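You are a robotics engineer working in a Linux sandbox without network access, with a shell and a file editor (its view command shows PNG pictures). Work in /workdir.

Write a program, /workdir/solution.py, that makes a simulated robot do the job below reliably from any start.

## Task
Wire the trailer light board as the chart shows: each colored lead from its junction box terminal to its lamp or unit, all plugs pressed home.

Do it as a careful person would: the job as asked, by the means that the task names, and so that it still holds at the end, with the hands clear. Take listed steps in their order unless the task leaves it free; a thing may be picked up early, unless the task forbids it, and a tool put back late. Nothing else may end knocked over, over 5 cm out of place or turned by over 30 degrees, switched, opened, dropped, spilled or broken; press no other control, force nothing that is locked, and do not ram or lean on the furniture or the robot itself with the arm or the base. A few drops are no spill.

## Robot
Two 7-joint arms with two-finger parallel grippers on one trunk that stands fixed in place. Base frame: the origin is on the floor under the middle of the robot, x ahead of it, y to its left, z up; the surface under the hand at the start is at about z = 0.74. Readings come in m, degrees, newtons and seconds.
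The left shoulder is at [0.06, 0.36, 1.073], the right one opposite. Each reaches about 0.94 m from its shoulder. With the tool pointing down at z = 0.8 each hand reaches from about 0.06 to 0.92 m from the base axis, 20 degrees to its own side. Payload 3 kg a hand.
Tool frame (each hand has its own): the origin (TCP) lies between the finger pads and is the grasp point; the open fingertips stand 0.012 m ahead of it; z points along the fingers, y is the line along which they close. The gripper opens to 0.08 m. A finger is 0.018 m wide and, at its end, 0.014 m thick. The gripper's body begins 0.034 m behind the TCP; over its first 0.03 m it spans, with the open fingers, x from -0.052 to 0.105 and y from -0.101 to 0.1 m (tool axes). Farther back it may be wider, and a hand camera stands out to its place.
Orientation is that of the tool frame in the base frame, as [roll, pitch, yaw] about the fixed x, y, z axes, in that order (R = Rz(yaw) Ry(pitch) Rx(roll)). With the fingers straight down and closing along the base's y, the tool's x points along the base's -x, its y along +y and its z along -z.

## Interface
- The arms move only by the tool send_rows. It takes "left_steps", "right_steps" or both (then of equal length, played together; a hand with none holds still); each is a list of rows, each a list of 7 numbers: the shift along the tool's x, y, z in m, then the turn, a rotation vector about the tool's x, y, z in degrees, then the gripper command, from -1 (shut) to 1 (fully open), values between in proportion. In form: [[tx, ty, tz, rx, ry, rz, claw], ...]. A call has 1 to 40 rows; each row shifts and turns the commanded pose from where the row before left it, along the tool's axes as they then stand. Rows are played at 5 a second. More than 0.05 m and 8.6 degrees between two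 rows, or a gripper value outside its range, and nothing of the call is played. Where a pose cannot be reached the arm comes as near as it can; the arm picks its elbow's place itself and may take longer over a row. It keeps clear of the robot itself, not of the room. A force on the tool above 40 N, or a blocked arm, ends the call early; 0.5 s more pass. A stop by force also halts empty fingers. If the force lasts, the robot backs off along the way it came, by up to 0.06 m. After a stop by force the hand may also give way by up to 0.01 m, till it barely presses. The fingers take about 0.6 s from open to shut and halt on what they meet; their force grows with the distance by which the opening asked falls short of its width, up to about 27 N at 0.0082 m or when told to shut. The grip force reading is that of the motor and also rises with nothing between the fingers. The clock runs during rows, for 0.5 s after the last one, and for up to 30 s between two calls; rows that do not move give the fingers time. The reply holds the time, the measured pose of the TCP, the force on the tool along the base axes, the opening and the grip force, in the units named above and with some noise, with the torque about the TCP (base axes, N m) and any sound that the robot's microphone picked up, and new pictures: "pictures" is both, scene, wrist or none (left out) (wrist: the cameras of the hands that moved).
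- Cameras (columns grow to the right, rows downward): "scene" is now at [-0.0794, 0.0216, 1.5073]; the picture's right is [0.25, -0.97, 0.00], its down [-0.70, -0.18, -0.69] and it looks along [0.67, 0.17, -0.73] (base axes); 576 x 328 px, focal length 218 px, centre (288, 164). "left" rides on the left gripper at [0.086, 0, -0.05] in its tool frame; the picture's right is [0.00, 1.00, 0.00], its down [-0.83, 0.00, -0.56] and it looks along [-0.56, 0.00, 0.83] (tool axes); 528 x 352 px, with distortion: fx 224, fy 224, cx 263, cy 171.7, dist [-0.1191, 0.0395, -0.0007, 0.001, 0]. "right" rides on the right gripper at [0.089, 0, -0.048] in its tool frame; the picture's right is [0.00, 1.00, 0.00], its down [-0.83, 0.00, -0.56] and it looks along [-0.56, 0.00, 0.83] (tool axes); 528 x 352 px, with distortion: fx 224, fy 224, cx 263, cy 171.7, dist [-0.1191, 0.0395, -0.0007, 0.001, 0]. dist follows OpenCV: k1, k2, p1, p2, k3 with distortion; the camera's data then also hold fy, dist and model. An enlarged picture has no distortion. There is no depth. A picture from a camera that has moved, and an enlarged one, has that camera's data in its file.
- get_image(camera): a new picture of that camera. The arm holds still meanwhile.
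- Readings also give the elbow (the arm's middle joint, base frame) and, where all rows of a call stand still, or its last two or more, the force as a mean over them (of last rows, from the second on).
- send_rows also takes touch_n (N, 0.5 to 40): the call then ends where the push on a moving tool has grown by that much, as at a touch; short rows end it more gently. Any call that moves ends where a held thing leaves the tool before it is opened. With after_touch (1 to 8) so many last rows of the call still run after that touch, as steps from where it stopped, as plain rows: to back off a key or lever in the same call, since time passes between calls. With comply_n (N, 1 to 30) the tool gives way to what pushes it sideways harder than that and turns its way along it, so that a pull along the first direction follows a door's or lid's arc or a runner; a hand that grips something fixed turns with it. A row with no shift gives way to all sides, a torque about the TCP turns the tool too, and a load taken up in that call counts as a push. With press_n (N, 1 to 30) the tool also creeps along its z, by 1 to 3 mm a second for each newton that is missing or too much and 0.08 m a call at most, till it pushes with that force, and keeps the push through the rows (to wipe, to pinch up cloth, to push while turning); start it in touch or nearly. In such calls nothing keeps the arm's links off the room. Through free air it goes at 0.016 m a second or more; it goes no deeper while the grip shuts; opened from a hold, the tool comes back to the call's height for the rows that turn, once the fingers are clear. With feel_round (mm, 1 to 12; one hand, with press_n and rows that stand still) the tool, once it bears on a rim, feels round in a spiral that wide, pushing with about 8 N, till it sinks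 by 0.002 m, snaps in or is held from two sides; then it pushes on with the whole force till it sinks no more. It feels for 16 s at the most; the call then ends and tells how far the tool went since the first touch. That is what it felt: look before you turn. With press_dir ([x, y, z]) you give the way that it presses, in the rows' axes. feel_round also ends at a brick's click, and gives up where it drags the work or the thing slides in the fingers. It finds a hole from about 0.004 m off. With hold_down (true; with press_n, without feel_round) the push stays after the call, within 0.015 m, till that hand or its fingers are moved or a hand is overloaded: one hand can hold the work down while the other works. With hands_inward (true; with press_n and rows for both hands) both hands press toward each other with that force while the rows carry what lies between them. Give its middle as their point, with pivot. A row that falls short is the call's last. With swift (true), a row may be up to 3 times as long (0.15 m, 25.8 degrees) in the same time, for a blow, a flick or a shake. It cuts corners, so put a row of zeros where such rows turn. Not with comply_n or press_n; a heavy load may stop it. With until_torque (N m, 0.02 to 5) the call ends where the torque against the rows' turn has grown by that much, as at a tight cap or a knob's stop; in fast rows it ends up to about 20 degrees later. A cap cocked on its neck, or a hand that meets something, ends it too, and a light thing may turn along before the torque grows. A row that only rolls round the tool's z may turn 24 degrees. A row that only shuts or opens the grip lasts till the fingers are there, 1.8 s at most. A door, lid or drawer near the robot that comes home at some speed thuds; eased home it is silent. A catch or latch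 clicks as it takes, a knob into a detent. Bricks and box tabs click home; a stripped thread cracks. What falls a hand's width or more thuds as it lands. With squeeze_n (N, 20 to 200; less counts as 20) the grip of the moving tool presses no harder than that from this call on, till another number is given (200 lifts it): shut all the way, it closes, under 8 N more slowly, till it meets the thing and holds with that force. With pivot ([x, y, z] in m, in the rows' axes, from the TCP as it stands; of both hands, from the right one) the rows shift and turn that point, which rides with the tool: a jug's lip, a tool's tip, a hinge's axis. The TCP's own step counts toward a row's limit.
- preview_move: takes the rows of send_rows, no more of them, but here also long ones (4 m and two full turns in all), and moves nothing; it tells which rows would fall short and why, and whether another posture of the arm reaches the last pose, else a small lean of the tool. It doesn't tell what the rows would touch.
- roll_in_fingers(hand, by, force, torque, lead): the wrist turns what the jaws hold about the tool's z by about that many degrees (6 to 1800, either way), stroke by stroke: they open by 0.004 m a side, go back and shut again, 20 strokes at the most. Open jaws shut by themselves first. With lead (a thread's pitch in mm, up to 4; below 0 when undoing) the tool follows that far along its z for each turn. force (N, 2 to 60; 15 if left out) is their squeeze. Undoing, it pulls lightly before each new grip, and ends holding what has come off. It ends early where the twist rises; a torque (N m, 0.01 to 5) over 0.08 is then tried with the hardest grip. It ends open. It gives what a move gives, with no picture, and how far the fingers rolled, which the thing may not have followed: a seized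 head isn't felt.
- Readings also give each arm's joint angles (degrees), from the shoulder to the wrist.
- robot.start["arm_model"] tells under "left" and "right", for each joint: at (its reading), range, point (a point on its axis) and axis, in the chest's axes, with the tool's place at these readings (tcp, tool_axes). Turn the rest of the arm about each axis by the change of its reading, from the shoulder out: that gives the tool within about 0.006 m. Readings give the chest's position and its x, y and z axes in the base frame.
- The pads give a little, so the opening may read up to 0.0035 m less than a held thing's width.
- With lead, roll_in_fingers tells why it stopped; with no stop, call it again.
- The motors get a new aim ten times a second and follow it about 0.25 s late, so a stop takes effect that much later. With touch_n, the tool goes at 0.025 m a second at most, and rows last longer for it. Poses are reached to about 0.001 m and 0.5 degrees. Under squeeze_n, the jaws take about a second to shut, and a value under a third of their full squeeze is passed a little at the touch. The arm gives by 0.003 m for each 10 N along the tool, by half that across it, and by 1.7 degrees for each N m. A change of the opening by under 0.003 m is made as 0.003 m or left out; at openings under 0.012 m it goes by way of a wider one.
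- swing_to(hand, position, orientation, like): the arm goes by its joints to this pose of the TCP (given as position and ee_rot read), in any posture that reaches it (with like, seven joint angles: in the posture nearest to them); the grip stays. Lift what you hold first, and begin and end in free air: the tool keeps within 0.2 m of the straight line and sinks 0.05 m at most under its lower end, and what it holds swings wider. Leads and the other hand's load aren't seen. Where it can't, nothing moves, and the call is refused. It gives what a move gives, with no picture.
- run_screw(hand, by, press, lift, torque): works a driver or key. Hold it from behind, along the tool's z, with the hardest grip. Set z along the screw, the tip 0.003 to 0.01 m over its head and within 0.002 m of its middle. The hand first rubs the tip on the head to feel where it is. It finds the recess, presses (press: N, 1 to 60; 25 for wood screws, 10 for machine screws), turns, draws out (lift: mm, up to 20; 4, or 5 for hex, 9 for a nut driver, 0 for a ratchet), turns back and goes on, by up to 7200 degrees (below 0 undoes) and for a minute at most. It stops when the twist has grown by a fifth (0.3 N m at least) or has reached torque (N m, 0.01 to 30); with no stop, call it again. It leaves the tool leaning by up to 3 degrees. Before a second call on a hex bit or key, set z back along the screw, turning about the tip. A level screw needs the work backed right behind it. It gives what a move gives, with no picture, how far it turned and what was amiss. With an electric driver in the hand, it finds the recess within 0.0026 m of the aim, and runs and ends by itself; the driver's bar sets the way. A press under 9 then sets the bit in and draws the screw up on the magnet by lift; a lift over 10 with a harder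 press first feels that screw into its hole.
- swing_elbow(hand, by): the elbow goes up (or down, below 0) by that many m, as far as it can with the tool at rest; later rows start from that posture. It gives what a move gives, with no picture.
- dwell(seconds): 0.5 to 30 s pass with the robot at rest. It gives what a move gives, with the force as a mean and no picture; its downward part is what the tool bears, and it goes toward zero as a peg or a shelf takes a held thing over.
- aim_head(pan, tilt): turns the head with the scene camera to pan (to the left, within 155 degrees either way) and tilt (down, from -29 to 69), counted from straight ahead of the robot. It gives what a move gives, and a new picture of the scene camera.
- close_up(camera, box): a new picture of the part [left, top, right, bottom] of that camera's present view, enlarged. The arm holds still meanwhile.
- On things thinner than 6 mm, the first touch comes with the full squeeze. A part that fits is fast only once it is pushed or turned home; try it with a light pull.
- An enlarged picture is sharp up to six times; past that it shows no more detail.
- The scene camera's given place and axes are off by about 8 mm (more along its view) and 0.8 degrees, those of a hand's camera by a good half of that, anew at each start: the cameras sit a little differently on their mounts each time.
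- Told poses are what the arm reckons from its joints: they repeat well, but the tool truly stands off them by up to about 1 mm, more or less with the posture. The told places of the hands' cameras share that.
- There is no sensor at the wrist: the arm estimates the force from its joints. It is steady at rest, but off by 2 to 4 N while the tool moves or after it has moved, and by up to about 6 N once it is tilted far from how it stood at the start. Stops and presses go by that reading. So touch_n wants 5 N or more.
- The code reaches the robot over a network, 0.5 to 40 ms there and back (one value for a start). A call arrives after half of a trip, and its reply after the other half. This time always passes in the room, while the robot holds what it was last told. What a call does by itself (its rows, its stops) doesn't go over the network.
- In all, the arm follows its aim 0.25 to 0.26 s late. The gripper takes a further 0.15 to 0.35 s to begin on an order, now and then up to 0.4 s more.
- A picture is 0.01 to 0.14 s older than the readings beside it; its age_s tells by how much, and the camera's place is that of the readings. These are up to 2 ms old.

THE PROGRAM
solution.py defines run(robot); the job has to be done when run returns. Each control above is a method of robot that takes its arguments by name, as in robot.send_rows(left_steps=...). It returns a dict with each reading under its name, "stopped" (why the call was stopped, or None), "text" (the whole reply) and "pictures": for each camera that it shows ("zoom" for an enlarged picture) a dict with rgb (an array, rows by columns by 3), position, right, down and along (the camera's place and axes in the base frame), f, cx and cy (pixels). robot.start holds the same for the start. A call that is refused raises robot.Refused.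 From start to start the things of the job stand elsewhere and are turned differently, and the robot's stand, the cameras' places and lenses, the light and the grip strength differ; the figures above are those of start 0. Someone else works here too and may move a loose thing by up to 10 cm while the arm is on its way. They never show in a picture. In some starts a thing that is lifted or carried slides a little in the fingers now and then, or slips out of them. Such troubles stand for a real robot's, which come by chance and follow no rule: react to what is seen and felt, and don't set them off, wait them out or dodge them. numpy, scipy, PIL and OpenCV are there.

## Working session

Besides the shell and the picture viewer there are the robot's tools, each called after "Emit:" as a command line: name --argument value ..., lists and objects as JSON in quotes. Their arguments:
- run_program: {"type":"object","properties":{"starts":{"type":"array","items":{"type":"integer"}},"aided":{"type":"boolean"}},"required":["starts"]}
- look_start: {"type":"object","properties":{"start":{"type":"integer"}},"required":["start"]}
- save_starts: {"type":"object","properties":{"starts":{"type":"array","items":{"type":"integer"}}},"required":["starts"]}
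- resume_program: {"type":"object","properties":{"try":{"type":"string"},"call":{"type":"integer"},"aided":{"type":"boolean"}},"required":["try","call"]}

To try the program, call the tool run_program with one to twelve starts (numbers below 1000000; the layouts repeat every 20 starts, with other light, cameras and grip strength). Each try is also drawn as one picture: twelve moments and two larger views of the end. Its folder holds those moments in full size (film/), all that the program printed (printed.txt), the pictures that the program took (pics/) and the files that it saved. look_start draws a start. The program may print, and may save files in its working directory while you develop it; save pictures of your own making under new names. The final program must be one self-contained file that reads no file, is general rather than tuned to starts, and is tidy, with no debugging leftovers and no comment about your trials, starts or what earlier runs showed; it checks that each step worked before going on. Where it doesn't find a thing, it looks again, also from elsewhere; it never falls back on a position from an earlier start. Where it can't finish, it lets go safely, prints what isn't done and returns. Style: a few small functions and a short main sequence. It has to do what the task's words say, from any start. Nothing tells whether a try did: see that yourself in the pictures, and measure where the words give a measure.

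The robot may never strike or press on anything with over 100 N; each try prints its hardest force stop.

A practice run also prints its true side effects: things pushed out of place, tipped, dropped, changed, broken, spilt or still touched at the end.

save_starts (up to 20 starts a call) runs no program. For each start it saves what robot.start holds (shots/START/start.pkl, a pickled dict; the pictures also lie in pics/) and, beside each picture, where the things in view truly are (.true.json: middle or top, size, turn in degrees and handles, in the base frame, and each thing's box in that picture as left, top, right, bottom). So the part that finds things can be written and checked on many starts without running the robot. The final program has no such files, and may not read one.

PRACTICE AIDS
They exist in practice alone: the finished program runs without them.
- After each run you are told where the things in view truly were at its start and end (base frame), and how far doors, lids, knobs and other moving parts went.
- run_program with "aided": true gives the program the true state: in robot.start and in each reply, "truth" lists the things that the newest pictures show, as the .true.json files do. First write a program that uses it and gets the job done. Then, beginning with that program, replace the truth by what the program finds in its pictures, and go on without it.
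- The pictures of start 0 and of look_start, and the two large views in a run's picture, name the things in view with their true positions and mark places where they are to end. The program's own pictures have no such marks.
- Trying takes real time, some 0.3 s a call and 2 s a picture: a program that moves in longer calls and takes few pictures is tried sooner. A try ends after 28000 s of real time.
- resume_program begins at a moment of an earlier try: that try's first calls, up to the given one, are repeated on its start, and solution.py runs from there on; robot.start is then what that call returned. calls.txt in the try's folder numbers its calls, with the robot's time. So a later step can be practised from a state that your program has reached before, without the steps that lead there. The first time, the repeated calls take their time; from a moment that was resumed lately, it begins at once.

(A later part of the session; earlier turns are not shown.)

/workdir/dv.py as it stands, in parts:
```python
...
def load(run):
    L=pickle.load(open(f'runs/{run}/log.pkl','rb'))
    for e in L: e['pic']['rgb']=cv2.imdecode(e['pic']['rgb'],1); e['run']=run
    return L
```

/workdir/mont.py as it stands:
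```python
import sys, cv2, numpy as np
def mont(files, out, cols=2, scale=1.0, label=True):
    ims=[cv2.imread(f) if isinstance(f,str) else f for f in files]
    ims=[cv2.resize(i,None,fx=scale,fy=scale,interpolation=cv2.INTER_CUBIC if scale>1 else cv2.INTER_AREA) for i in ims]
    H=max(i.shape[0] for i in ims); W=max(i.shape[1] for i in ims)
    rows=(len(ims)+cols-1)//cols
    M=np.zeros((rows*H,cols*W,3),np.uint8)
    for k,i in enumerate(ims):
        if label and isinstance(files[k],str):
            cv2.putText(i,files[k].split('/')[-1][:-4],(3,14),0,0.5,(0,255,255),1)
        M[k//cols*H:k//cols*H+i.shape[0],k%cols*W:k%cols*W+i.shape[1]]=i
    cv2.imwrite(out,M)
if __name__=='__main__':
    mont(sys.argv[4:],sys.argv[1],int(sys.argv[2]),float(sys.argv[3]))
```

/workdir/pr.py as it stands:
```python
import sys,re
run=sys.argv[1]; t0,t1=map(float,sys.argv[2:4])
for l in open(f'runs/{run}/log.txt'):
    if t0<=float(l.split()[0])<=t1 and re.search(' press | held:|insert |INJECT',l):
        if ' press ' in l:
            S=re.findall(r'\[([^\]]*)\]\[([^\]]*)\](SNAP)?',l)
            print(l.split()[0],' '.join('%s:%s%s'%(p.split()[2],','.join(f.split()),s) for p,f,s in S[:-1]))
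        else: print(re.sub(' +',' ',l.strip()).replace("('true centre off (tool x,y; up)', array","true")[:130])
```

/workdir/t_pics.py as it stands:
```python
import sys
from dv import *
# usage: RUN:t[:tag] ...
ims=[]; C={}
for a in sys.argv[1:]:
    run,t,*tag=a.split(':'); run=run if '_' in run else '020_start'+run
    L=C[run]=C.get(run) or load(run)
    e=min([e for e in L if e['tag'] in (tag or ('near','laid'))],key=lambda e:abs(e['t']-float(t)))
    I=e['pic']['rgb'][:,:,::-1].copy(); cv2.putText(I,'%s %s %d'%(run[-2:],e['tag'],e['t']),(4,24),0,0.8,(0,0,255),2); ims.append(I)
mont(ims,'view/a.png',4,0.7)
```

Emit:
run_program --starts '[1015,2014,3017,40011,50007,600008,7009,812,91016,100019,220000,330001]'

```text
start 1015: the program ran to its end; ended at 5498 s after 2951 calls; force stops 16, the hardest at 64 N; side effects: none; picture: runs/023_start1015/film.png
truly, at the start (base frame, m): yellow lead middle [0.516, -0.308, 0.743]; yellow plug middle [0.503, -0.178, 0.747], turned 9.0 degrees; yellow plug middle [0.529, -0.438, 0.747], turned -178.0 degrees; white lead middle [0.485, 0.301, 0.743]; white plug middle [0.513, 0.428, 0.747], turned -12.0 degrees; white plug middle [0.456, 0.173, 0.747], turned 167.0 degrees; blue lead middle [0.492, -0.23, 0.744]; blue plug middle [0.466, -0.102, 0.747], turned 12.0 degrees; blue plug middle [0.515, -0.358, 0.747], turned -159.0 degrees; brown lead middle [0.729, 0.397, 0.743]; brown plug middle [0.711, 0.526, 0.747], turned 9.0 degrees; brown plug middle [0.747, 0.267, 0.747], turned -173.0 degrees; purple lead middle [0.698, -0.305, 0.743]; purple plug middle [0.695, -0.174, 0.747], turned 4.0 degrees; purple plug middle [0.702, -0.435, 0.747], turned 178.0 degrees; green lead middle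 [0.603, 0.412, 0.743]
truly, at the end (base frame, m): yellow lead middle [0.703, 0.174, 0.828]; yellow plug middle [0.73, 0.154, 0.796], turned 130.0 degrees; yellow plug middle [0.655, 0.135, 0.797], turned 174.0 degrees; white lead middle [0.622, 0.095, 0.846]; white plug middle [0.655, 0.093, 0.797], turned 9.0 degrees; white plug middle [0.576, 0.055, 0.797], turned 50.0 degrees; blue lead middle [0.616, 0.109, 0.85]; blue plug middle [0.576, 0.154, 0.797], turned 127.0 degrees; blue plug middle [0.655, 0.052, 0.797], turned 178.0 degrees; brown lead middle [0.712, 0.005, 0.841]; brown plug middle [0.655, 0.009, 0.796], turned 8.0 degrees; brown plug middle [0.729, 0.055, 0.797], turned 44.0 degrees; purple lead middle [0.636, -0.056, 0.819]; purple plug middle [0.576, -0.046, 0.796], turned 111.0 degrees; purple plug middle [0.655, -0.033, 0.797], turned 168.0 degrees; green lead middle [0.403, 0.123, 0.75]
1194 #665 the plug did not go home in RIGHT
1653 #946 the plug did not go home in RIGHT
2079 #1198 the plug did not go home in RIGHT
2504 #1452 the plug did not go home in RIGHT
2608 #1498 the free green plug lies askew
2711 #1546 the fingers did not get down to the green plug
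2815 #1595 the fingers did not get down to the green plug
2920 #1644 the fingers did not get down to the green plug
3024 #1693 the fingers did not get down to the green plug
3129 #1742 the fingers did not get down to the green plug
3234 #1791 the fingers did not get down to the green plug
3339 #1840 the fingers did not get down to the green plug
3445 #1889 the fingers did not get down to the green plug
3552 #1938 the fingers did not get down to the green plug
3660 #1987 the fingers did not get down to the green plug
3766 #2036 the fingers did not get down to the green plug
3840 #2074 the fingers did not get down to the green plug
3891 #2106 the fingers did not get down to the green plug
3941 #2138 the fingers did not get down to the green plug
3989 #2170 the fingers did not get down to the green plug
4037 #2202 the fingers did not get down to the green plug
4118 #2245 the fingers did not get down to the green plug
4226 #2294 the fingers did not get down to the green plug
4334 #2343 the fingers did not get down to the green plug
4443 #2392 the fingers did not get down to the green plug
4875 #2653 the plug did not go home in RIGHT
4980 #2699 the free green plug lies askew
5251 #2840 a move was stopped: stopped in row 3 (left hand): the force on the tool passed its limit at 45 N (the readings are from after the stop); the commanded pose is now the measured one
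5307 #2860 came out: {'RIGHT'}
5355 #2886 the free green plug lies askew
5452 #2931 the free green plug lies askew
5498 #2950 Not wired: green
5498 #2950 wh:r pu:l ye:l bl:l br:r ++++++++++------------------------------------------------------------- cpu 221

start 2014: the program ran to its end; ended at 1594 s after 907 calls; force stops 0; side effects: none; picture: runs/023_start2014/film.png
truly, at the start (base frame, m): yellow lead middle [0.63, -0.394, 0.743]; yellow plug middle [0.633, -0.263, 0.747], turned 2.0 degrees; yellow plug middle [0.627, -0.524, 0.747], turned 175.0 degrees; white lead middle [0.475, 0.298, 0.743]; white plug middle [0.505, 0.425, 0.747], turned -13.0 degrees; white plug middle [0.443, 0.17, 0.747], turned 166.0 degrees; blue lead middle [0.531, -0.317, 0.743]; blue plug middle [0.475, -0.199, 0.747], turned 28.0 degrees; blue plug middle [0.586, -0.436, 0.747], turned -157.0 degrees; brown lead middle [0.743, 0.246, 0.743]; brown plug middle [0.688, 0.364, 0.747], turned 21.0 degrees; brown plug middle [0.798, 0.127, 0.747], turned -156.0 degrees; purple lead middle [0.699, -0.392, 0.743]; purple plug middle [0.683, -0.262, 0.747], turned 10.0 degrees; purple plug middle [0.716, -0.522, 0.747], turned -176.0 degrees; green lead middle [0.69, 0.316, 0.743]
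truly, at the end (base frame, m): yellow lead middle [0.703, 0.124, 0.828]; yellow plug middle [0.73, 0.104, 0.798], turned 127.0 degrees; yellow plug middle [0.655, 0.085, 0.796], turned 178.0 degrees; white lead middle [0.641, 0.01, 0.823]; white plug middle [0.577, 0.004, 0.798], turned 129.0 degrees; white plug middle [0.656, 0.043, 0.798], turned 171.0 degrees; blue lead middle [0.616, 0.058, 0.85]; blue plug middle [0.576, 0.104, 0.797], turned 126.0 degrees; blue plug middle [0.655, 0.002, 0.796], turned 176.0 degrees; brown lead middle [0.709, -0.045, 0.835]; brown plug middle [0.654, -0.041, 0.797], turned 7.0 degrees; brown plug middle [0.73, 0.004, 0.797], turned 51.0 degrees; purple lead middle [0.635, -0.105, 0.814]; purple plug middle [0.577, -0.096, 0.797], turned 119.0 degrees; purple plug middle [0.655, -0.083, 0.796], turned 175.0 degrees; green lead middle [0.705, -0.125, 0.848]
1251 #729 the plug did not go home in RIGHT
1594 #906 wh:l ye:l pu:l bl:l br:r gr:r ++++++++++-------------++ cpu 79

start 3017: the program ran to its end; ended at 1321 s after 690 calls; force stops 0; side effects: none; picture: runs/023_start3017/film.png
truly, at the start (base frame, m): yellow lead middle [0.737, -0.236, 0.743]; yellow plug middle [0.74, -0.106, 0.747], turned 2.0 degrees; yellow plug middle [0.734, -0.367, 0.747], turned 175.0 degrees; white lead middle [0.614, 0.473, 0.743]; white plug middle [0.66, 0.595, 0.747], turned -20.0 degrees; white plug middle [0.568, 0.35, 0.747], turned 158.0 degrees; blue lead middle [0.666, -0.225, 0.743]; blue plug middle [0.686, -0.096, 0.747], turned -6.0 degrees; blue plug middle [0.646, -0.355, 0.747], turned 169.0 degrees; brown lead middle [0.815, 0.494, 0.743]; brown plug middle [0.792, 0.623, 0.747], turned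 11.0 degrees; brown plug middle [0.838, 0.365, 0.747], turned -171.0 degrees; purple lead middle [0.844, -0.212, 0.743]; purple plug middle [0.846, -0.081, 0.747], turned 2.0 degrees; purple plug middle [0.842, -0.343, 0.747], turned 176.0 degrees; green lead middle [0.718, 0.5, 0.743]
truly, at the end (base frame, m): yellow lead middle [0.803, 0.274, 0.828]; yellow plug middle [0.83, 0.254, 0.797], turned 133.0 degrees; yellow plug middle [0.755, 0.235, 0.797], turned 174.0 degrees; white lead middle [0.737, 0.162, 0.821]; white plug middle [0.676, 0.154, 0.798], turned 120.0 degrees; white plug middle [0.755, 0.193, 0.796], turned -168.0 degrees; blue lead middle [0.715, 0.206, 0.849]; blue plug middle [0.676, 0.254, 0.798], turned 123.0 degrees; blue plug middle [0.755, 0.151, 0.797], turned 177.0 degrees; brown lead middle [0.799, 0.156, 0.818]; brown plug middle [0.83, 0.154, 0.796], turned 140.0 degrees; brown plug middle [0.755, 0.11, 0.797], turned -169.0 degrees; purple lead middle [0.733, 0.043, 0.844]; purple plug middle [0.676, 0.054, 0.796], turned 118.0 degrees; purple plug middle [0.755, 0.067, 0.797], turned 179.0 degrees; green lead middle [0.8, 0.07, 0.827]
1321 #689 br:l gr:l ye:l pu:l wh:l bl:l ++++++++++++ cpu 101

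start 40011: the program ran to its end; ended at 1309 s after 687 calls; force stops 0; side effects: none; picture: runs/023_start40011/film.png
truly, at the start (base frame, m): yellow lead middle [0.815, -0.162, 0.743]; yellow plug middle [0.816, -0.031, 0.747], turned 3.0 degrees; yellow plug middle [0.814, -0.293, 0.747], turned 176.0 degrees; white lead middle [0.56, 0.408, 0.743]; white plug middle [0.593, 0.534, 0.747], turned -14.0 degrees; white plug middle [0.526, 0.282, 0.747], turned 164.0 degrees; blue lead middle [0.648, -0.149, 0.743]; blue plug middle [0.687, -0.024, 0.747], turned -14.0 degrees; blue plug middle [0.609, -0.274, 0.747], turned 160.0 degrees; brown lead middle [0.838, 0.537, 0.743]; brown plug middle [0.812, 0.665, 0.747], turned 12.0 degrees; brown plug middle [0.863, 0.409, 0.747], turned -169.0 degrees; purple lead middle [0.757, -0.146, 0.743]; purple plug middle [0.754, -0.016, 0.747], turned 4.0 degrees; purple plug middle [0.76, -0.277, 0.747], turned 178.0 degrees; green lead middle [0.642, 0.51, 0.743]
truly, at the end (base frame, m): yellow lead middle [0.804, 0.324, 0.827]; yellow plug middle [0.83, 0.304, 0.796], turned 119.0 degrees; yellow plug middle [0.755, 0.285, 0.797], turned 175.0 degrees; white lead middle [0.735, 0.212, 0.82]; white plug middle [0.676, 0.204, 0.797], turned 135.0 degrees; white plug middle [0.756, 0.243, 0.797], turned -173.0 degrees; blue lead middle [0.716, 0.257, 0.849]; blue plug middle [0.676, 0.304, 0.797], turned 122.0 degrees; blue plug middle [0.755, 0.201, 0.797], turned 176.0 degrees; brown lead middle [0.8, 0.209, 0.826]; brown plug middle [0.83, 0.204, 0.797], turned 124.0 degrees; brown plug middle [0.755, 0.16, 0.798], turned -175.0 degrees; purple lead middle [0.732, 0.094, 0.844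]; purple plug middle [0.676, 0.104, 0.797], turned 117.0 degrees; purple plug middle [0.755, 0.117, 0.797], turned 176.0 degrees; green lead middle [0.801, 0.121, 0.829]
1309 #686 br:l gr:l ye:l wh:l pu:l bl:l ++++++++++++ cpu 105

start 50007: the program ran to its end; ended at 3619 s after 1864 calls; force stops 1, the hardest at 40 N; side effects: none; picture: runs/023_start50007/film.png
truly, at the start (base frame, m): yellow lead middle [0.64, -0.255, 0.743]; yellow plug middle [0.64, -0.124, 0.747], turned 3.0 degrees; yellow plug middle [0.64, -0.385, 0.747], turned 177.0 degrees; white lead middle [0.472, 0.28, 0.743]; white plug middle [0.465, 0.411, 0.747], turned 3.0 degrees; white plug middle [0.478, 0.15, 0.747], turned -178.0 degrees; blue lead middle [0.492, -0.196, 0.743]; blue plug middle [0.444, -0.075, 0.747], turned 25.0 degrees; blue plug middle [0.541, -0.318, 0.747], turned -161.0 degrees; brown lead middle [0.714, 0.458, 0.743]; brown plug middle [0.693, 0.587, 0.747], turned 10.0 degrees; brown plug middle [0.735, 0.328, 0.747], turned -172.0 degrees; purple lead middle [0.732, -0.296, 0.743]; purple plug middle [0.702, -0.169, 0.747], turned 17.0 degrees; purple plug middle [0.763, -0.423, 0.747], turned -170.0 degrees; green lead middle [0.613, 0.456, 0.743]
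truly, at the end (base frame, m): yellow lead middle [0.702, 0.225, 0.83]; yellow plug middle [0.729, 0.204, 0.797], turned 118.0 degrees; yellow plug middle [0.655, 0.186, 0.798], turned 171.0 degrees; white lead middle [0.637, 0.116, 0.835]; white plug middle [0.655, 0.144, 0.797], turned 67.0 degrees; white plug middle [0.576, 0.105, 0.797], turned -28.0 degrees; blue lead middle [0.636, 0.159, 0.822]; blue plug middle [0.655, 0.102, 0.798], turned 2.0 degrees; blue plug middle [0.577, 0.204, 0.797], turned 58.0 degrees; brown lead middle [0.696, 0.112, 0.83]; brown plug middle [0.729, 0.104, 0.797], turned -8.0 degrees; brown plug middle [0.655, 0.06, 0.797], turned -26.0 degrees; purple lead middle [0.632, 0.025, 0.847]; purple plug middle [0.655, 0.017, 0.796], turned -40.0 degrees; purple plug middle [0.576, 0.004, 0.798], turned 97.0 degrees; green lead middle [0.709, -0.039, 0.83]
1657 #827 the fingers did not get down to the white plug
1716 #859 the fingers did not get down to the white plug
1990 #1002 the fingers did not get down to the white plug
2118 #1071 the fingers did not get down to the white plug
2327 #1177 the fingers did not get down to the white plug
3279 #1688 the free white plug lies askew
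3619 #1863 bl:r gr:r br:l ye:l pu:r wh:l +++++------++-++++---+ cpu 426

start 600008: the program ran to its end; ended at 6993 s after 4117 calls; force stops 0; side effects: none; picture: runs/023_start600008/film.png
truly, at the start (base frame, m): yellow lead middle [0.686, -0.285, 0.743]; yellow plug middle [0.729, -0.162, 0.747], turned -16.0 degrees; yellow plug middle [0.644, -0.409, 0.747], turned 158.0 degrees; white lead middle [0.555, 0.444, 0.743]; white plug middle [0.542, 0.574, 0.747], turned 6.0 degrees; white plug middle [0.568, 0.314, 0.747], turned -175.0 degrees; blue lead middle [0.495, -0.21, 0.743]; blue plug middle [0.457, -0.085, 0.747], turned 20.0 degrees; blue plug middle [0.532, -0.336, 0.747], turned -166.0 degrees; brown lead middle [0.683, 0.425, 0.743]; brown plug middle [0.68, 0.555, 0.747], turned 2.0 degrees; brown plug middle [0.686, 0.294, 0.747], turned -179.0 degrees; purple lead middle [0.787, -0.269, 0.743]; purple plug middle [0.81, -0.14, 0.747], turned -7.0 degrees; purple plug middle [0.764, -0.398, 0.747], turned 166.0 degrees; green lead middle [0.617, 0.429, 0.743]
truly, at the end (base frame, m): yellow lead middle [0.704, 0.224, 0.827]; yellow plug middle [0.73, 0.204, 0.797], turned 122.0 degrees; yellow plug middle [0.655, 0.186, 0.797], turned 171.0 degrees; white lead middle [0.555, 0.444, 0.743]; white plug middle [0.542, 0.574, 0.747], turned 6.0 degrees; white plug middle [0.568, 0.314, 0.747], turned -175.0 degrees; blue lead middle [0.614, 0.155, 0.844]; blue plug middle [0.576, 0.204, 0.796], turned 126.0 degrees; blue plug middle [0.655, 0.101, 0.797], turned 171.0 degrees; brown lead middle [0.698, 0.109, 0.824]; brown plug middle [0.73, 0.104, 0.796], turned 139.0 degrees; brown plug middle [0.655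, 0.059, 0.797], turned -168.0 degrees; purple lead middle [0.635, -0.007, 0.82]; purple plug middle [0.576, 0.004, 0.796], turned 98.0 degrees; purple plug middle [0.655, 0.017, 0.797], turned 166.0 degrees; green lead middle [0.36, 0.001, 0.746]
1183 #679 the plug did not go home in RIGHT
1433 #798 POP
1499 #835 came out: {'RIGHT'}
1519 #840 POP
1615 #884 the free green plug lies askew
1713 #929 the free green plug lies askew
1812 #974 the free green plug lies askew
1909 #1019 the free green plug lies askew
2006 #1064 the free green plug lies askew
2102 #1109 the free green plug lies askew
2196 #1154 the free green plug lies askew
2701 #1465 the plug did not go home in RIGHT
3223 #1782 the plug did not go home in RIGHT
3650 #2045 the plug did not go home in RIGHT
4124 #2348 the plug did not go home in RIGHT
4552 #2611 the plug did not go home in RIGHT
4985 #2876 the plug did not go home in RIGHT
5458 #3180 the plug did not go home in RIGHT
5923 #3471 the plug did not go home in RIGHT
6368 #3746 the plug did not go home in RIGHT
6840 #4047 the plug did not go home in RIGHT
6993 #4116 Not wired: green, white
6993 #4116 ye:l pu:l bl:l br:l gr:l ++++++++------------++------------------------------------------------------------------------------------------------------------------------ cpu 294

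start 7009: the program ran to its end; ended at 1504 s after 785 calls; force stops 0; side effects: none; picture: runs/023_start7009/film.png
truly, at the start (base frame, m): yellow lead middle [0.641, -0.195, 0.743]; yellow plug middle [0.647, -0.064, 0.747], turned 1.0 degrees; yellow plug middle [0.636, -0.325, 0.747], turned 174.0 degrees; white lead middle [0.5, 0.356, 0.743]; white plug middle [0.53, 0.483, 0.747], turned -13.0 degrees; white plug middle [0.47, 0.228, 0.747], turned 166.0 degrees; blue lead middle [0.495, -0.084, 0.743]; blue plug middle [0.487, 0.046, 0.747], turned 7.0 degrees; blue plug middle [0.504, -0.214, 0.747], turned -179.0 degrees; brown lead middle [0.762, 0.473, 0.743]; brown plug middle [0.796, 0.599, 0.747], turned -14.0 degrees; brown plug middle [0.728, 0.346, 0.747], turned 164.0 degrees; purple lead middle [0.726, -0.198, 0.743]; purple plug middle [0.716, -0.068, 0.747], turned 8.0 degrees; purple plug middle [0.736, -0.329, 0.747], turned -179.0 degrees; green lead middle [0.566, 0.498, 0.743]
truly, at the end (base frame, m): yellow lead middle [0.702, 0.274, 0.83]; yellow plug middle [0.729, 0.254, 0.797], turned 121.0 degrees; yellow plug middle [0.655, 0.236, 0.797], turned 175.0 degrees; white lead middle [0.633, 0.162, 0.821]; white plug middle [0.576, 0.154, 0.797], turned 134.0 degrees; white plug middle [0.655, 0.192, 0.797], turned -173.0 degrees; blue lead middle [0.613, 0.207, 0.849]; blue plug middle [0.575, 0.254, 0.798], turned 120.0 degrees; blue plug middle [0.655, 0.152, 0.797], turned 174.0 degrees; brown lead middle [0.701, 0.159, 0.823]; brown plug middle [0.729, 0.154, 0.797], turned 135.0 degrees; brown plug middle [0.655, 0.11, 0.797], turned -169.0 degrees; purple lead middle [0.639, 0.072, 0.842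]; purple plug middle [0.577, 0.054, 0.797], turned -63.0 degrees; purple plug middle [0.655, 0.067, 0.797], turned 61.0 degrees; green lead middle [0.712, 0.011, 0.837]
557 #281 the fingers did not get down to the purple plug
1504 #784 ye:l br:l pu:r gr:r wh:l bl:l ++++++++++++ cpu 121

start 812: the program ran to its end; ended at 1230 s after 647 calls; force stops 0; side effects: none; picture: runs/023_start812/film.png
truly, at the start (base frame, m): yellow lead middle [0.643, -0.264, 0.743]; yellow plug middle [0.649, -0.133, 0.747], turned 0.0 degrees; yellow plug middle [0.637, -0.395, 0.747], turned 174.0 degrees; white lead middle [0.472, 0.394, 0.743]; white plug middle [0.427, 0.517, 0.747], turned 21.0 degrees; white plug middle [0.516, 0.271, 0.747], turned -161.0 degrees; blue lead middle [0.591, -0.285, 0.743]; blue plug middle [0.587, -0.154, 0.747], turned 5.0 degrees; blue plug middle [0.596, -0.415, 0.747], turned 179.0 degrees; brown lead middle [0.727, 0.423, 0.743]; brown plug middle [0.717, 0.553, 0.747], turned 5.0 degrees; brown plug middle [0.736, 0.292, 0.747], turned -177.0 degrees; purple lead middle [0.7, -0.253, 0.743]; purple plug middle [0.726, -0.125, 0.747], turned -8.0 degrees; purple plug middle [0.674, -0.382, 0.747], turned 165.0 degrees; green lead middle [0.532, 0.427, 0.743]
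truly, at the end (base frame, m): yellow lead middle [0.704, 0.224, 0.827]; yellow plug middle [0.73, 0.204, 0.797], turned 123.0 degrees; yellow plug middle [0.655, 0.185, 0.797], turned 177.0 degrees; white lead middle [0.636, 0.111, 0.821]; white plug middle [0.576, 0.104, 0.796], turned 138.0 degrees; white plug middle [0.655, 0.143, 0.796], turned -174.0 degrees; blue lead middle [0.617, 0.16, 0.852]; blue plug middle [0.575, 0.204, 0.797], turned 122.0 degrees; blue plug middle [0.655, 0.101, 0.797], turned 175.0 degrees; brown lead middle [0.702, 0.106, 0.821]; brown plug middle [0.73, 0.104, 0.797], turned 150.0 degrees; brown plug middle [0.655, 0.06, 0.798], turned -176.0 degrees; purple lead middle [0.633, -0.006, 0.844]; purple plug middle [0.576, 0.004, 0.797], turned 120.0 degrees; purple plug middle [0.655, 0.017, 0.798], turned 177.0 degrees; green lead middle [0.712, -0.039, 0.84]
1230 #646 br:l gr:r ye:l pu:l wh:l bl:l ++++++++++++ cpu 90

start 91016: the program ran to its end; ended at 1220 s after 645 calls; force stops 0; side effects: none; picture: runs/023_start91016/film.png
truly, at the start (base frame, m): yellow lead middle [0.692, -0.294, 0.743]; yellow plug middle [0.692, -0.164, 0.747], turned 3.0 degrees; yellow plug middle [0.694, -0.425, 0.747], turned 177.0 degrees; white lead middle [0.559, 0.27, 0.743]; white plug middle [0.615, 0.388, 0.747], turned -25.0 degrees; white plug middle [0.502, 0.152, 0.747], turned 154.0 degrees; blue lead middle [0.514, -0.175, 0.743]; blue plug middle [0.527, -0.045, 0.747], turned -2.0 degrees; blue plug middle [0.501, -0.305, 0.747], turned 172.0 degrees; brown lead middle [0.796, 0.374, 0.743]; brown plug middle [0.794, 0.505, 0.747], turned 1.0 degrees; brown plug middle [0.797, 0.243, 0.747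], turned 180.0 degrees; purple lead middle [0.812, -0.268, 0.743]; purple plug middle [0.865, -0.148, 0.747], turned -21.0 degrees; purple plug middle [0.759, -0.388, 0.747], turned 153.0 degrees; green lead middle [0.725, 0.398, 0.743]
truly, at the end (base frame, m): yellow lead middle [0.752, 0.174, 0.827]; yellow plug middle [0.779, 0.154, 0.797], turned 129.0 degrees; yellow plug middle [0.705, 0.136, 0.797], turned 174.0 degrees; white lead middle [0.683, 0.061, 0.82]; white plug middle [0.626, 0.054, 0.796], turned 131.0 degrees; white plug middle [0.706, 0.092, 0.797], turned -168.0 degrees; blue lead middle [0.665, 0.105, 0.846]; blue plug middle [0.626, 0.154, 0.797], turned 117.0 degrees; blue plug middle [0.705, 0.051, 0.798], turned 178.0 degrees; brown lead middle [0.751, 0.06, 0.824]; brown plug middle [0.78, 0.054, 0.797], turned 139.0 degrees; brown plug middle [0.705, 0.01, 0.798], turned -171.0 degrees; purple lead middle [0.682, -0.057, 0.844]; purple plug middle [0.626, -0.046, 0.798], turned 118.0 degrees; purple plug middle [0.705, -0.033, 0.796], turned 174.0 degrees; green lead middle [0.76, -0.09, 0.845]
1220 #644 gr:r ye:l wh:l bl:l br:l pu:l ++++++++++++ cpu 87

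start 100019: the program ran to its end; ended at 7247 s after 4219 calls; force stops 0; side effects: none; picture: runs/023_start100019/film.png
truly, at the start (base frame, m): yellow lead middle [0.546, -0.246, 0.743]; yellow plug middle [0.562, -0.116, 0.747], turned -4.0 degrees; yellow plug middle [0.531, -0.375, 0.747], turned 170.0 degrees; white lead middle [0.49, 0.425, 0.743]; white plug middle [0.453, 0.55, 0.747], turned 17.0 degrees; white plug middle [0.527, 0.299, 0.747], turned -164.0 degrees; blue lead middle [0.592, -0.265, 0.743]; blue plug middle [0.599, -0.135, 0.747], turned 0.0 degrees; blue plug middle [0.586, -0.396, 0.747], turned 175.0 degrees; brown lead middle [0.783, 0.427, 0.743]; brown plug middle [0.796, 0.557, 0.747], turned -5.0 degrees; brown plug middle [0.77, 0.297, 0.747], turned 173.0 degrees; purple lead middle [0.712, -0.264, 0.743]; purple plug middle [0.687, -0.136, 0.747], turned 14.0 degrees; purple plug middle [0.738, -0.392, 0.747], turned -172.0 degrees; green lead middle [0.702, 0.43, 0.743]
truly, at the end (base frame, m): yellow lead middle [0.703, 0.223, 0.826]; yellow plug middle [0.73, 0.204, 0.797], turned 121.0 degrees; yellow plug middle [0.655, 0.185, 0.797], turned -180.0 degrees; white lead middle [0.635, 0.113, 0.818]; white plug middle [0.576, 0.104, 0.797], turned 118.0 degrees; white plug middle [0.655, 0.143, 0.797], turned -176.0 degrees; blue lead middle [0.393, -0.008, 0.749]; blue plug middle [0.379, -0.127, 0.747], turned 4.0 degrees; blue plug middle [0.381, 0.112, 0.747], turned 171.0 degrees; brown lead middle [0.691, 0.101, 0.812]; brown plug middle [0.73, 0.104, 0.796], turned 159.0 degrees; brown plug middle [0.655, 0.059, 0.796], turned -164.0 degrees; purple lead middle [0.635, -0.006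, 0.847]; purple plug middle [0.576, 0.004, 0.797], turned 113.0 degrees; purple plug middle [0.655, 0.017, 0.797], turned 174.0 degrees; green lead middle [0.71, -0.038, 0.839]
1365 #752 the plug did not go home in BRAKE
1811 #1018 the plug did not go home in BRAKE
2257 #1288 the plug did not go home in BRAKE
2871 #1660 the plug did not go home in BRAKE
3158 #1798 the free blue plug lies askew
3592 #2063 the plug did not go home in BRAKE
3810 #2164 the free blue plug lies askew
4274 #2457 the plug did not go home in BRAKE
4775 #2754 the plug did not go home in BRAKE
5243 #3042 the plug did not go home in BRAKE
5689 #3312 the plug did not go home in BRAKE
6185 #3600 the plug did not go home in BRAKE
6621 #3860 the plug did not go home in BRAKE
7086 #4148 the plug did not go home in BRAKE
7247 #4217 Not wired: blue
7247 #4217 br:l gr:r ye:l pu:l wh:l ++++++++++------------------------------------------------------------------------------------------------------------------------------------------------ cpu 247

start 220000: the program ran to its end; ended at 1292 s after 680 calls; force stops 0; side effects: none; picture: runs/023_start220000/film.png
truly, at the start (base frame, m): yellow lead middle [0.65, -0.148, 0.743]; yellow plug middle [0.653, -0.017, 0.747], turned 2.0 degrees; yellow plug middle [0.647, -0.278, 0.747], turned 175.0 degrees; white lead middle [0.493, 0.504, 0.743]; white plug middle [0.486, 0.635, 0.747], turned 4.0 degrees; white plug middle [0.499, 0.373, 0.747], turned -178.0 degrees; blue lead middle [0.525, -0.095, 0.743]; blue plug middle [0.496, 0.032, 0.747], turned 16.0 degrees; blue plug middle [0.555, -0.222, 0.747], turned -170.0 degrees; brown lead middle [0.734, 0.503, 0.743]; brown plug middle [0.732, 0.633, 0.747], turned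 1.0 degrees; brown plug middle [0.734, 0.372, 0.747], turned 180.0 degrees; purple lead middle [0.739, -0.164, 0.743]; purple plug middle [0.762, -0.035, 0.747], turned -7.0 degrees; purple plug middle [0.717, -0.293, 0.747], turned 167.0 degrees; green lead middle [0.633, 0.559, 0.743]
truly, at the end (base frame, m): yellow lead middle [0.702, 0.324, 0.827]; yellow plug middle [0.729, 0.304, 0.798], turned 121.0 degrees; yellow plug middle [0.655, 0.285, 0.797], turned 178.0 degrees; white lead middle [0.643, 0.21, 0.822]; white plug middle [0.577, 0.204, 0.797], turned 48.0 degrees; white plug middle [0.655, 0.243, 0.796], turned -98.0 degrees; blue lead middle [0.615, 0.26, 0.85]; blue plug middle [0.575, 0.304, 0.797], turned 130.0 degrees; blue plug middle [0.655, 0.201, 0.797], turned 176.0 degrees; brown lead middle [0.704, 0.206, 0.82]; brown plug middle [0.73, 0.203, 0.798], turned 145.0 degrees; brown plug middle [0.655, 0.16, 0.798], turned -176.0 degrees; purple lead middle [0.633, 0.094, 0.844]; purple plug middle [0.576, 0.104, 0.798], turned 124.0 degrees; purple plug middle [0.655, 0.117, 0.797], turned 179.0 degrees; green lead middle [0.7, 0.121, 0.827]
1292 #679 br:l gr:l ye:l pu:l wh:l bl:l ++++++++++++ cpu 101

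start 330001: the program ran to its end; ended at 1096 s after 573 calls; force stops 0; side effects: none; picture: runs/023_start330001/film.png
truly, at the start (base frame, m): yellow lead middle [0.515, -0.341, 0.743]; yellow plug middle [0.525, -0.211, 0.747], turned -2.0 degrees; yellow plug middle [0.504, -0.472, 0.747], turned 172.0 degrees; white lead middle [0.562, 0.306, 0.743]; white plug middle [0.547, 0.436, 0.747], turned 7.0 degrees; white plug middle [0.576, 0.176, 0.747], turned -174.0 degrees; blue lead middle [0.56, -0.357, 0.743]; blue plug middle [0.568, -0.227, 0.747], turned 0.0 degrees; blue plug middle [0.552, -0.488, 0.747], turned 174.0 degrees; brown lead middle [0.766, 0.251, 0.743]; brown plug middle [0.72, 0.373, 0.747], turned 21.0 degrees; brown plug middle [0.81, 0.128, 0.747], turned -161.0 degrees; purple lead middle [0.78, -0.379, 0.743]; purple plug middle [0.752, -0.251, 0.747], turned 15.0 degrees; purple plug middle [0.808, -0.506, 0.747], turned -171.0 degrees; green lead middle [0.637, 0.354, 0.743]
truly, at the end (base frame, m): yellow lead middle [0.704, 0.122, 0.825]; yellow plug middle [0.73, 0.104, 0.797], turned 125.0 degrees; yellow plug middle [0.655, 0.085, 0.796], turned 173.0 degrees; white lead middle [0.621, 0.039, 0.844]; white plug middle [0.655, 0.043, 0.797], turned 4.0 degrees; white plug middle [0.576, 0.004, 0.797], turned 60.0 degrees; blue lead middle [0.616, 0.057, 0.85]; blue plug middle [0.576, 0.104, 0.797], turned 129.0 degrees; blue plug middle [0.655, 0.001, 0.797], turned 172.0 degrees; brown lead middle [0.709, -0.046, 0.833]; brown plug middle [0.655, -0.041, 0.797], turned 4.0 degrees; brown plug middle [0.73, 0.004, 0.797], turned 48.0 degrees; purple lead middle [0.632, -0.107, 0.841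]; purple plug middle [0.576, -0.096, 0.797], turned 132.0 degrees; purple plug middle [0.655, -0.083, 0.796], turned 173.0 degrees; green lead middle [0.711, -0.14, 0.839]
1096 #572 br:r gr:r ye:l pu:l wh:r bl:l ++++++++++++ cpu 67
```

```bash
cd /workdir
python3 pr.py 023_start1015 1000 1200 | cut -c1-170; echo; python3 pr.py 023_start600008 1000 1450| cut -c1-170; echo; python3 pr.py 023_start100019 1200 1370| cut -c1-170
```

```text
1013 #526 insert right RIGHT
1014 #528 held: tip-nominal [0.3 0. 1.2] open 12.7 grip 42.1
1033 0.8:-1,0,0 -0.3:-4,-2,3 -1.7:-4,-4,3 -2.3:-5,-4,5 -3.4:-5,-4,8 -3.9:-5,-3,9 -4.:-2,-1,11 -4.5:-1,-1,14 -5.1:0,0,15 -5.6:1,2,17 -5.8:3,3,18 -6.2:2,2,22 -6.3:3,4,24 -6
1054 1.4:0,-1,0 -0.6:-1,0,1 -0.6:-2,-1,5 -2.:-1,0,5 -3.:-2,0,7 -3.5:-3,-1,9 -4.3:-3,-2,12 -4.8:-4,-4,15 -5.5:-4,-4,18 -5.8:-3,-2,20 -6.4:-1,0,22 -6.5:-3,0,24 -6.5:-2,1,27
1076 0.6:0,1,0 -0.9:-2,0,2 -1.6:-2,2,3 -2.3:-4,3,7 -3.1:-4,4,7 -3.9:-5,3,11 -4.:-3,4,12 -4.7:-2,2,16 -5.:-1,4,18 -5.3:-2,2,21 -5.8:-1,2,24 -6.3:-2,2,26 -6.5:0,1,28 -6.6:0
1087 1.8:-1,1,4 1.8:0,0,7 1.7:1,2,10 1.8:3,2,12 1.7:4,2,15
1100 1.6:0,2,0 1.6:1,0,3 1.6:-1,0,8 1.6:0,-2,11 1.6:0,-2,13 1.5:1,-2,16
1112 1.6:0,0,0 1.6:0,0,4 1.5:-3,-2,9 1.5:-2,-4,11 1.5:0,-4,12 1.5:0,-4,16
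1123 1.6:-1,-2,2 1.5:-3,0,8 1.5:-2,0,11 1.4:1,0,12 1.4:2,-1,15
1144 1.3:1,-1,1 0.3:0,-1,2 0.:-1,-2,7 -1.5:-1,-2,6 -1.7:0,-2,8 -2.4:0,-2,11 -2.8:1,-1,12 -3.6:1,0,16 -4.1:0,-1,18 -4.1:1,1,20 -4.6:0,1,23 -4.6:-1,0,26 -5.7:0,4,27 -5.9:-1
1156 1.1:0,0,0 0.6:0,1,3 0.5:-1,1,6 0.5:1,1,8 0.5:3,4,11 0.5:1,1,15
1167 0.9:0,-1,3 0.5:0,-1,5 0.5:-2,-1,9 0.5:0,-2,12 0.5:-2,0,16
1181 1.6:1,0,3 -0.1:1,0,2 -1.7:0,-1,3 -2.3:-3,-2,7 -2.4:-2,-2,11 -2.4:-3,-2,13 -2.5:-4,-3,17
1192 0.9:1,1,1 0.3:2,1,3 0.2:1,0,7 0.2:0,0,10 0.2:0,2,13

1012 1.5:-1,-1,0 -0.5:-1,-1,0 -2.5:-1,-1,0 -4.2:-3,-2,2 -5.1:-5,-1,4 -5.9:-5,-2,7 -6.6:-4,-1,8 -6.9:-2,0,10 -7.4:-2,1,12 -8.:-1,2,14 -8.4:1,2,16 -8.8:2,2,18 -9.7:4,3,19 -
1034 0.6:-1,0,0 -1.:-1,0,1 -2.8:0,0,1 -4.2:-2,2,2 -4.8:-2,2,5 -5.8:-3,2,6 -6.9:-4,1,9 -7.2:-2,4,9 -7.8:-2,3,12 -8.2:-4,3,15 -8.7:-2,3,18 -9.3:-3,3,20 -9.6:-2,3,23 -9.7:0,
1049 1.5:1,0,0 -0.8:1,0,1 -2.4:2,0,1 -3.4:2,0,4 -3.5:0,1,7 -3.5:1,1,10 -3.5:3,1,11 -3.4:4,2,14
1063 0.8:0,0,0 -1.:0,0,0 -3.1:0,0,0 -3.3:-2,-2,3 -3.3:-2,-2,6 -3.3:1,1,8 -3.3:1,2,12 -3.9:3,2,14
1077 1.2:1,0,1 -0.7:0,0,0 -2.6:0,1,0 -3.5:0,1,3 -3.5:-2,-2,7 -3.5:-1,-2,11 -3.5:1,-1,11 -3.5:0,0,15
1091 1.3:0,0,1 -0.8:-1,0,1 -2.7:0,0,1 -3.7:0,0,4 -3.6:0,1,6 -3.7:1,2,10 -3.7:1,4,11 -3.9:2,3,15
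1114 1.2:0,0,0 -1.:0,0,0 -2.4:0,0,0 -4.5:0,1,0 -5.4:0,0,2 -5.5:-1,-2,4 -5.5:0,-4,7 -7.6:0,-4,7 -7.6:1,-4,10 -8.:0,-3,13 -8.1:2,-1,15 -8.4:1,-1,18 -8.5:2,3,20 -8.6:1,4,24 
1128 0.7:0,1,0 -0.6:0,1,1 -2.9:0,1,0 -4.2:1,1,1 -4.3:0,2,5 -4.4:-1,1,8 -4.4:1,3,10 -4.4:2,4,13
1144 1.1:0,0,1 -0.5:0,0,1 -2.1:0,0,1 -4.4:-1,0,1 -4.4:0,1,4 -4.2:2,1,6 -4.2:0,2,10 -4.2:2,3,12 -4.2:0,2,15
1166 1.3:0,-1,2 -0.7:0,0,2 -2.8:0,-1,2 -4.2:0,-1,2 -5.8:-3,-1,5 -6.:-1,2,6 -7.:-2,2,8 -7.1:-1,3,11 -7.3:-2,3,14 -7.3:0,4,15 -7.3:-2,1,19 -7.5:-1,1,22 -8.1:-1,1,25 -8.4:0,
1181 1.1:1,-1,0 -0.7:2,-1,0 -2.9:2,-1,0 -4.4:2,-1,0 -4.9:2,-2,2 -4.9:2,-1,4 -4.9:1,-2,8 -4.9:2,-2,11 -5.:3,0,14
1416 #785 insert left RIGHT
1418 #787 held: tip-nominal [1.4 0. 2.5] open 12.6 grip 32.8
1428 4.1:-4,2,7 3.3:-2,0,8 2.6:-2,-1,10 2.1:-3,-1,11 1.7:-2,-1,14 1.3:0,-1,17 -0.4:0,-1,16 -2.6:2,0,16SNAP

1202 1.5:1,1,1 0.2:-2,2,2 -0.9:-3,1,4 -1.5:-2,1,5 -2.:-2,1,7 -3.:-4,-2,9 -3.5:-5,-1,12 -3.7:-3,-2,13 -4.2:-1,-2,17 -4.5:-2,-3,18 -4.7:2,-3,18 -6.1:2,-2,22 -6.5:0,-2,24 -6
1223 0.3:-3,3,-2 0.1:-6,3,0 -1.2:-7,5,2 -2.:-7,3,4 -2.6:-8,3,7 -3.5:-6,3,9 -4.:-6,2,11 -4.2:-4,2,12 -4.4:1,1,16 -4.8:2,0,18 -4.9:4,-1,21 -5.2:5,1,24 -6.:4,0,26 -6.:3,1,29
1236 1.5:-1,-2,0 1.5:-1,-2,3 1.4:-1,-2,5 1.6:-1,-2,9 1.5:1,-1,12 1.5:2,-2,15
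1258 1.2:2,-1,0 0.9:1,-2,3 0.9:2,-1,4 0.8:1,1,8 -2.:2,-2,8 -2.4:0,0,11 -3.:-1,2,14 -3.4:0,1,17 -3.6:-2,1,19 -4.1:-2,0,22 -4.8:-4,1,25 -5.2:-1,0,25 -6.4:-2,-1,27 -6.5:-3,-
1269 1.4:1,0,0 0.4:1,1,2 0.4:0,-1,6 0.4:2,-2,10 0.1:1,-2,14
1289 0.9:0,2,0 -0.5:4,2,1 -0.9:4,4,2 -1.8:6,5,4 -2.5:6,5,6 -3.:9,7,8 -3.3:11,5,10 -3.8:10,5,14 -4.5:7,4,17 -5.:3,3,19 -6.1:-3,1,23 -6.5:-6,2,26 -7.:-6,0,28
1308 0.5:-1,-1,5 -0.3:0,-1,7 -1.4:0,-1,9 -2.1:-1,-2,10 -2.5:-1,-1,12 -2.6:-2,-3,16 -2.7:-1,-3,19 -3.:-2,-2,21 -3.7:-4,-2,25 -3.8:-3,-1,28 -3.9:-2,1,29
1320 2.7:-2,-1,3 0.1:0,-1,2 0.1:-3,1,6 0.1:-2,0,10 -0.:-2,1,10 -0.:0,0,14
1330 1.:-1,2,2 0.1:-1,2,4 0.1:-1,3,8 0.1:-3,4,13
1349 0.9:-2,2,1 -0.9:-4,3,1 -1.7:-4,1,4 -2.3:-3,0,5 -2.5:-3,0,8 -2.6:-2,1,11 -2.8:-3,0,16 -2.9:-2,0,17 -2.9:-3,0,22 -3.1:-3,-1,25 -3.3:-2,0,27 -3.5:-3,2,31
1363 1.6:-2,1,2 -0.:-2,0,1 -0.3:-2,1,3 -0.4:-5,0,8 -0.4:-2,-1,10 -1.:-2,0,13 -1.1:-2,3,16
```

```bash
cd /workdir; cat dv.py; python3 - <<'E'
from dv import *
for r in ('1015','600008','100019','2014'):
    L=load('023_start'+r)
    print(r,[(e['tag'],int(e['t'])) for e in L if e['tag'] in('held','after') and e['t']<1700])
E
```

```text
import pickle, cv2, numpy as np
from mont import mont
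np.set_printoptions(precision=4, suppress=True, linewidth=170)
def load(run):
    L=pickle.load(open(f'runs/{run}/log.pkl','rb'))
    for e in L: e['pic']['rgb']=cv2.imdecode(e['pic']['rgb'],1); e['run']=run
    return L
1015 [('held', 141), ('held', 189), ('after', 208), ('held', 324), ('held', 369), ('after', 387), ('held', 496), ('held', 542), ('after', 561), ('held', 669), ('held', 714), ('after', 732), ('held', 839), ('held', 887), ('after', 907), ('held', 1014), ('held', 1432)]
600008 [('held', 140), ('held', 186), ('after', 204), ('held', 318), ('held', 359), ('after', 379), ('held', 490), ('held', 537), ('after', 552), ('held', 731), ('held', 773), ('after', 793), ('held', 967), ('held', 1418), ('held', 1460), ('after', 1477)]
100019 [('held', 226), ('held', 271), ('after', 290), ('held', 403), ('held', 447), ('after', 466), ('held', 578), ('held', 622), ('after', 640), ('held', 755), ('held', 802), ('after', 821), ('held', 995), ('held', 1039), ('after', 1057), ('held', 1161), ('held', 1606)]
2014 [('held', 136), ('held', 179), ('after', 196), ('held', 311), ('held', 355), ('after', 374), ('held', 487), ('held', 533), ('after', 552), ('held', 658), ('held', 702), ('after', 718), ('held', 823), ('held', 867), ('after', 886), ('held', 992), ('held', 1484), ('held', 1553), ('after', 1569)]
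```

```bash
cd /workdir; python3 t_pics.py 023_start1015:1014:held 023_start1015:1432:held 023_start600008:967:held 023_start600008:1418:held 023_start100019:1161:held 023_start100019:1606:held 023_start2014:992:held 023_start2014:1484:held; grep -n "press" runs/023_start1015/log.txt | sed -n 11,12p | cut -c1-900;  grep -n "press" runs/023_start100019/log.txt | sed -n 11,12p | cut -c1-900; grep -n "press" runs/023_start600008/log.txt | sed -n 9,10p | cut -c1-900;  grep -n "press" runs/023_start2014/log.txt | sed -n 11,12p | cut -c1-900
```

```text
117:1033 #544   press [-0.3 -0.6 0.8][-1 0 0] [-0.4 -0.3 -0.3][-4 -2 3] [-0.2 -0.2 -1.7][-4 -4 3] [-0.4 -0.6 -2.3][-5 -4 5] [0.1 0. -3.4][-5 -4 8] [-0.2 0. -3.9][-5 -3 9] [-0.5 -0.2 -4. ][-2 -1 11] [-0.3 -0.2 -4.5][-1 -1 14] [-0.4 0.1 -5.1][0 0 15] [-0.5 -0.1 -5.6][1 2 17] [-0.7 0. -5.8][3 3 18] [-0.8 0. -6.2][2 2 22] [-0.8 -0.4 -6.3][3 4 24] [-0.8 -0.4 -6.6][2 3 27] [-0.9 -0.6 -6.6][1 1 30] [-0.5 -0.4 -6.6][0 0 14]
119:1054 #561   press [0.2 0.3 1.4][0 -1 0] [0.2 -0.5 -0.6][-1 0 1] [0.2 -0.4 -0.6][-2 -1 5] [-0.4 -0.2 -2. ][-1 0 5] [-0.3 -0.2 -3. ][-2 0 7] [-0.7 -0.7 -3.5][-3 -1 9] [-0.3 -0.4 -4.3][-3 -2 12] [-0.4 -0.5 -4.8][-4 -4 15] [-0.5 0. -5.5][-4 -4 18] [-0.7 -0.1 -5.8][-3 -2 20] [-0.9 -0.2 -6.4][-1 0 22] [-0.5 -0.2 -6.5][-3 0 24] [-0.5 -0.1 -6.5][-2 1 27] [-0.7 0. -6.6][-3 1 29] [-0.4 0.1 -6.6][-3 2 13]
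131:1179 #611   press [0.2 0.1 0.8][-1 2 2] [-0.3 0.6 -0.7][-1 2 3] [-0.2 -0. -1.6][-3 3 4] [-0.2 0.2 -2.5][-6 3 6] [-0.3 0.3 -2.8][-5 4 9] [-0.4 0.3 -3.7][-5 4 12] [-0.2 0.2 -4.4][-3 4 13] [-0.2 0.2 -4.8][-4 3 16] [-0.3 0.2 -4.8][-2 1 17] [-0.4 0.2 -5.1][0 2 20] [-0.4 0.4 -6.1][2 0 22] [-0.3 0.2 -6.4][1 0 24] [-0.5 0.3 -6.6][3 -2 25] [-0.7 0.2 -7.1][4 -2 29] [-0.3 0.2 -7.1][1 -1 14]
132:1202 #629   press [-0.5 0.8 1.5][1 1 1] [-0. -0.1 0.2][-2 2 2] [-0.1 0.1 -0.9][-3 1 4] [-0.6 -0.1 -1.5][-2 1 5] [-0.6 -0.1 -2. ][-2 1 7] [-0.1 -0. -3. ][-4 -2 9] [-0. -0. -3.5][-5 -1 12] [-0.4 -0. -3.7][-3 -2 13] [-0.3 -0.1 -4.2][-1 -2 17] [-0.5 0.1 -4.5][-2 -3 18] [-0.4 0.6 -4.7][2 -3 18] [-0.7 0.7 -6.1][2 -2 22] [-0.5 1. -6.5][0 -2 24] [-0.5 0.8 -6.8][1 1 27] [-0.4 0.8 -6.9][1 2 29] [-0.  0.9 -7. ][-2 2 14]
111:988 #524   press [0.6 0.1 1.2][-1 1 -1] [-1.  0.1 -0.8][0 1 -1] [-0. -0.6 -2.9][-1 -1 -1] [0.2 -0.4 -3.3][-4 -3 3] [-0.2 -0.5 -4.4][-2 -3 3] [0.3 0.3 -5.5][-4 -4 6] [0.3 0.3 -6.5][-4 -4 7] [-0.  0.4 -7. ][-1 -1 9] [-0.1 0.4 -7.2][1 1 11] [-0.  0.2 -7.6][2 3 13] [-0.1 0.5 -8. ][3 3 14] [-0.5 0.1 -8.4][4 4 17] [-0.6 -0.4 -9.3][2 4 19] [-0.5 -0.3 -9.7][3 4 22] [-0.2 0. -9.8][2 2 26] [-0.1  0.1 -10. ][1 1 28] [-0.4  0.1 -10.3][0 2 29] [-0.2  0.2 -10.3][-1 0 15]
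113:1012 #544   press [-0.8 0.1 1.5][-1 -1 0] [-0.  0.2 -0.5][-1 -1 0] [-0.  0.2 -2.5][-1 -1 0] [-0.4 0.2 -4.2][-3 -2 2] [-0.3 -0.3 -5.1][-5 -1 4] [-0.2 0.1 -5.9][-5 -2 7] [-0.4 0. -6.6][-4 -1 8] [-0.6 0.2 -6.9][-2 0 10] [-0.3 -0.2 -7.4][-2 1 12] [-0.3 -0.2 -8. ][-1 2 14] [-0.3 0. -8.4][1 2 16] [-0.4 -0.2 -8.8][2 2 18] [-0.5 -0.2 -9.7][4 3 19] [-0.6 -0.2 -9.9][2 4 22] [-0.5 -0.1 -10.3][4 3 24] [-0.6 -0.2 -10.4][3 4 27] [-0.4 -0.3 -10.5][1 2 29] [-0.1 -0.2 -10.5][1 1 14]
117:1015 #540   press [-0.2 0.2 0.9][0 0 0] [-0.3 -0.8 -1. ][-1 0 -1] [0.5 -1. -2.4][-4 -3 2] [0.2 0.3 -3.1][-4 -4 3] [-0.1 0.2 -3.8][-3 -4 5] [0.3 -0.1 -4.4][0 -2 6] [0.1 0. -5.4][0 -2 9] [0.4 0.4 -5.9][0 -1 11] [-0.5 0.4 -6.2][1 0 13] [-0.3 -0.2 -6.5][2 2 15] [-0.4 -0.4 -7.2][1 2 18] [-0.2 -0.1 -7.9][0 0 22] [-0.2 -0.3 -8.1][2 2 23] [-0.3 -0.3 -8.4][1 0 25] [-0.7 -0.3 -9. ][2 2 28] [-0.6  0.2 -12.5][4 2 22] [-0.5  0.1 -12.5][3 2 26] [-0.5  0.1 -13. ][2 3 27] [-0.2 -0.3 -14.1][2 2 29] [0.2 -0.2 -14.1][-1 2 14]
119:1042 #562   press [1. -0.8 1.3][0 0 0] [-1.  0.5 -0.8][0 0 0] [0.3 -0.5 -2.1][0 0 0] [-0.  0.8 -4. ][0 0 1] [0.4 -0.2 -4.3][0 1 3] [0.2 0.6 -5.3][-1 1 5] [-0.7 -0.8 -5.6][-2 0 8] [-1.  0. -8.5][0 2 6] [-0.5 -0.5 -10.4][-2 2 8] [-0.6 -0.6 -10.8][-2 1 10] [-0.4 -0.3 -11.2][-3 0 13] [-0.4 -0.4 -11.9][-3 0 16] [-0.5 -0.5 -12.4][-2 1 17] [-0.4 -0.5 -13.2][-3 -1 20] [-0.2 -0.4 -13.7][-4 -2 24] [-0.  -0.4 -14.2][-3 -2 26] [-0.1 -0.4 -14.4][-1 -1 26] [-0.3  0. -14.7][1 -1 28] [-0.2 -0.2 -14.7][0 -1 30] [0.1 -0.1 -14.4][-3 -4 16]
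```

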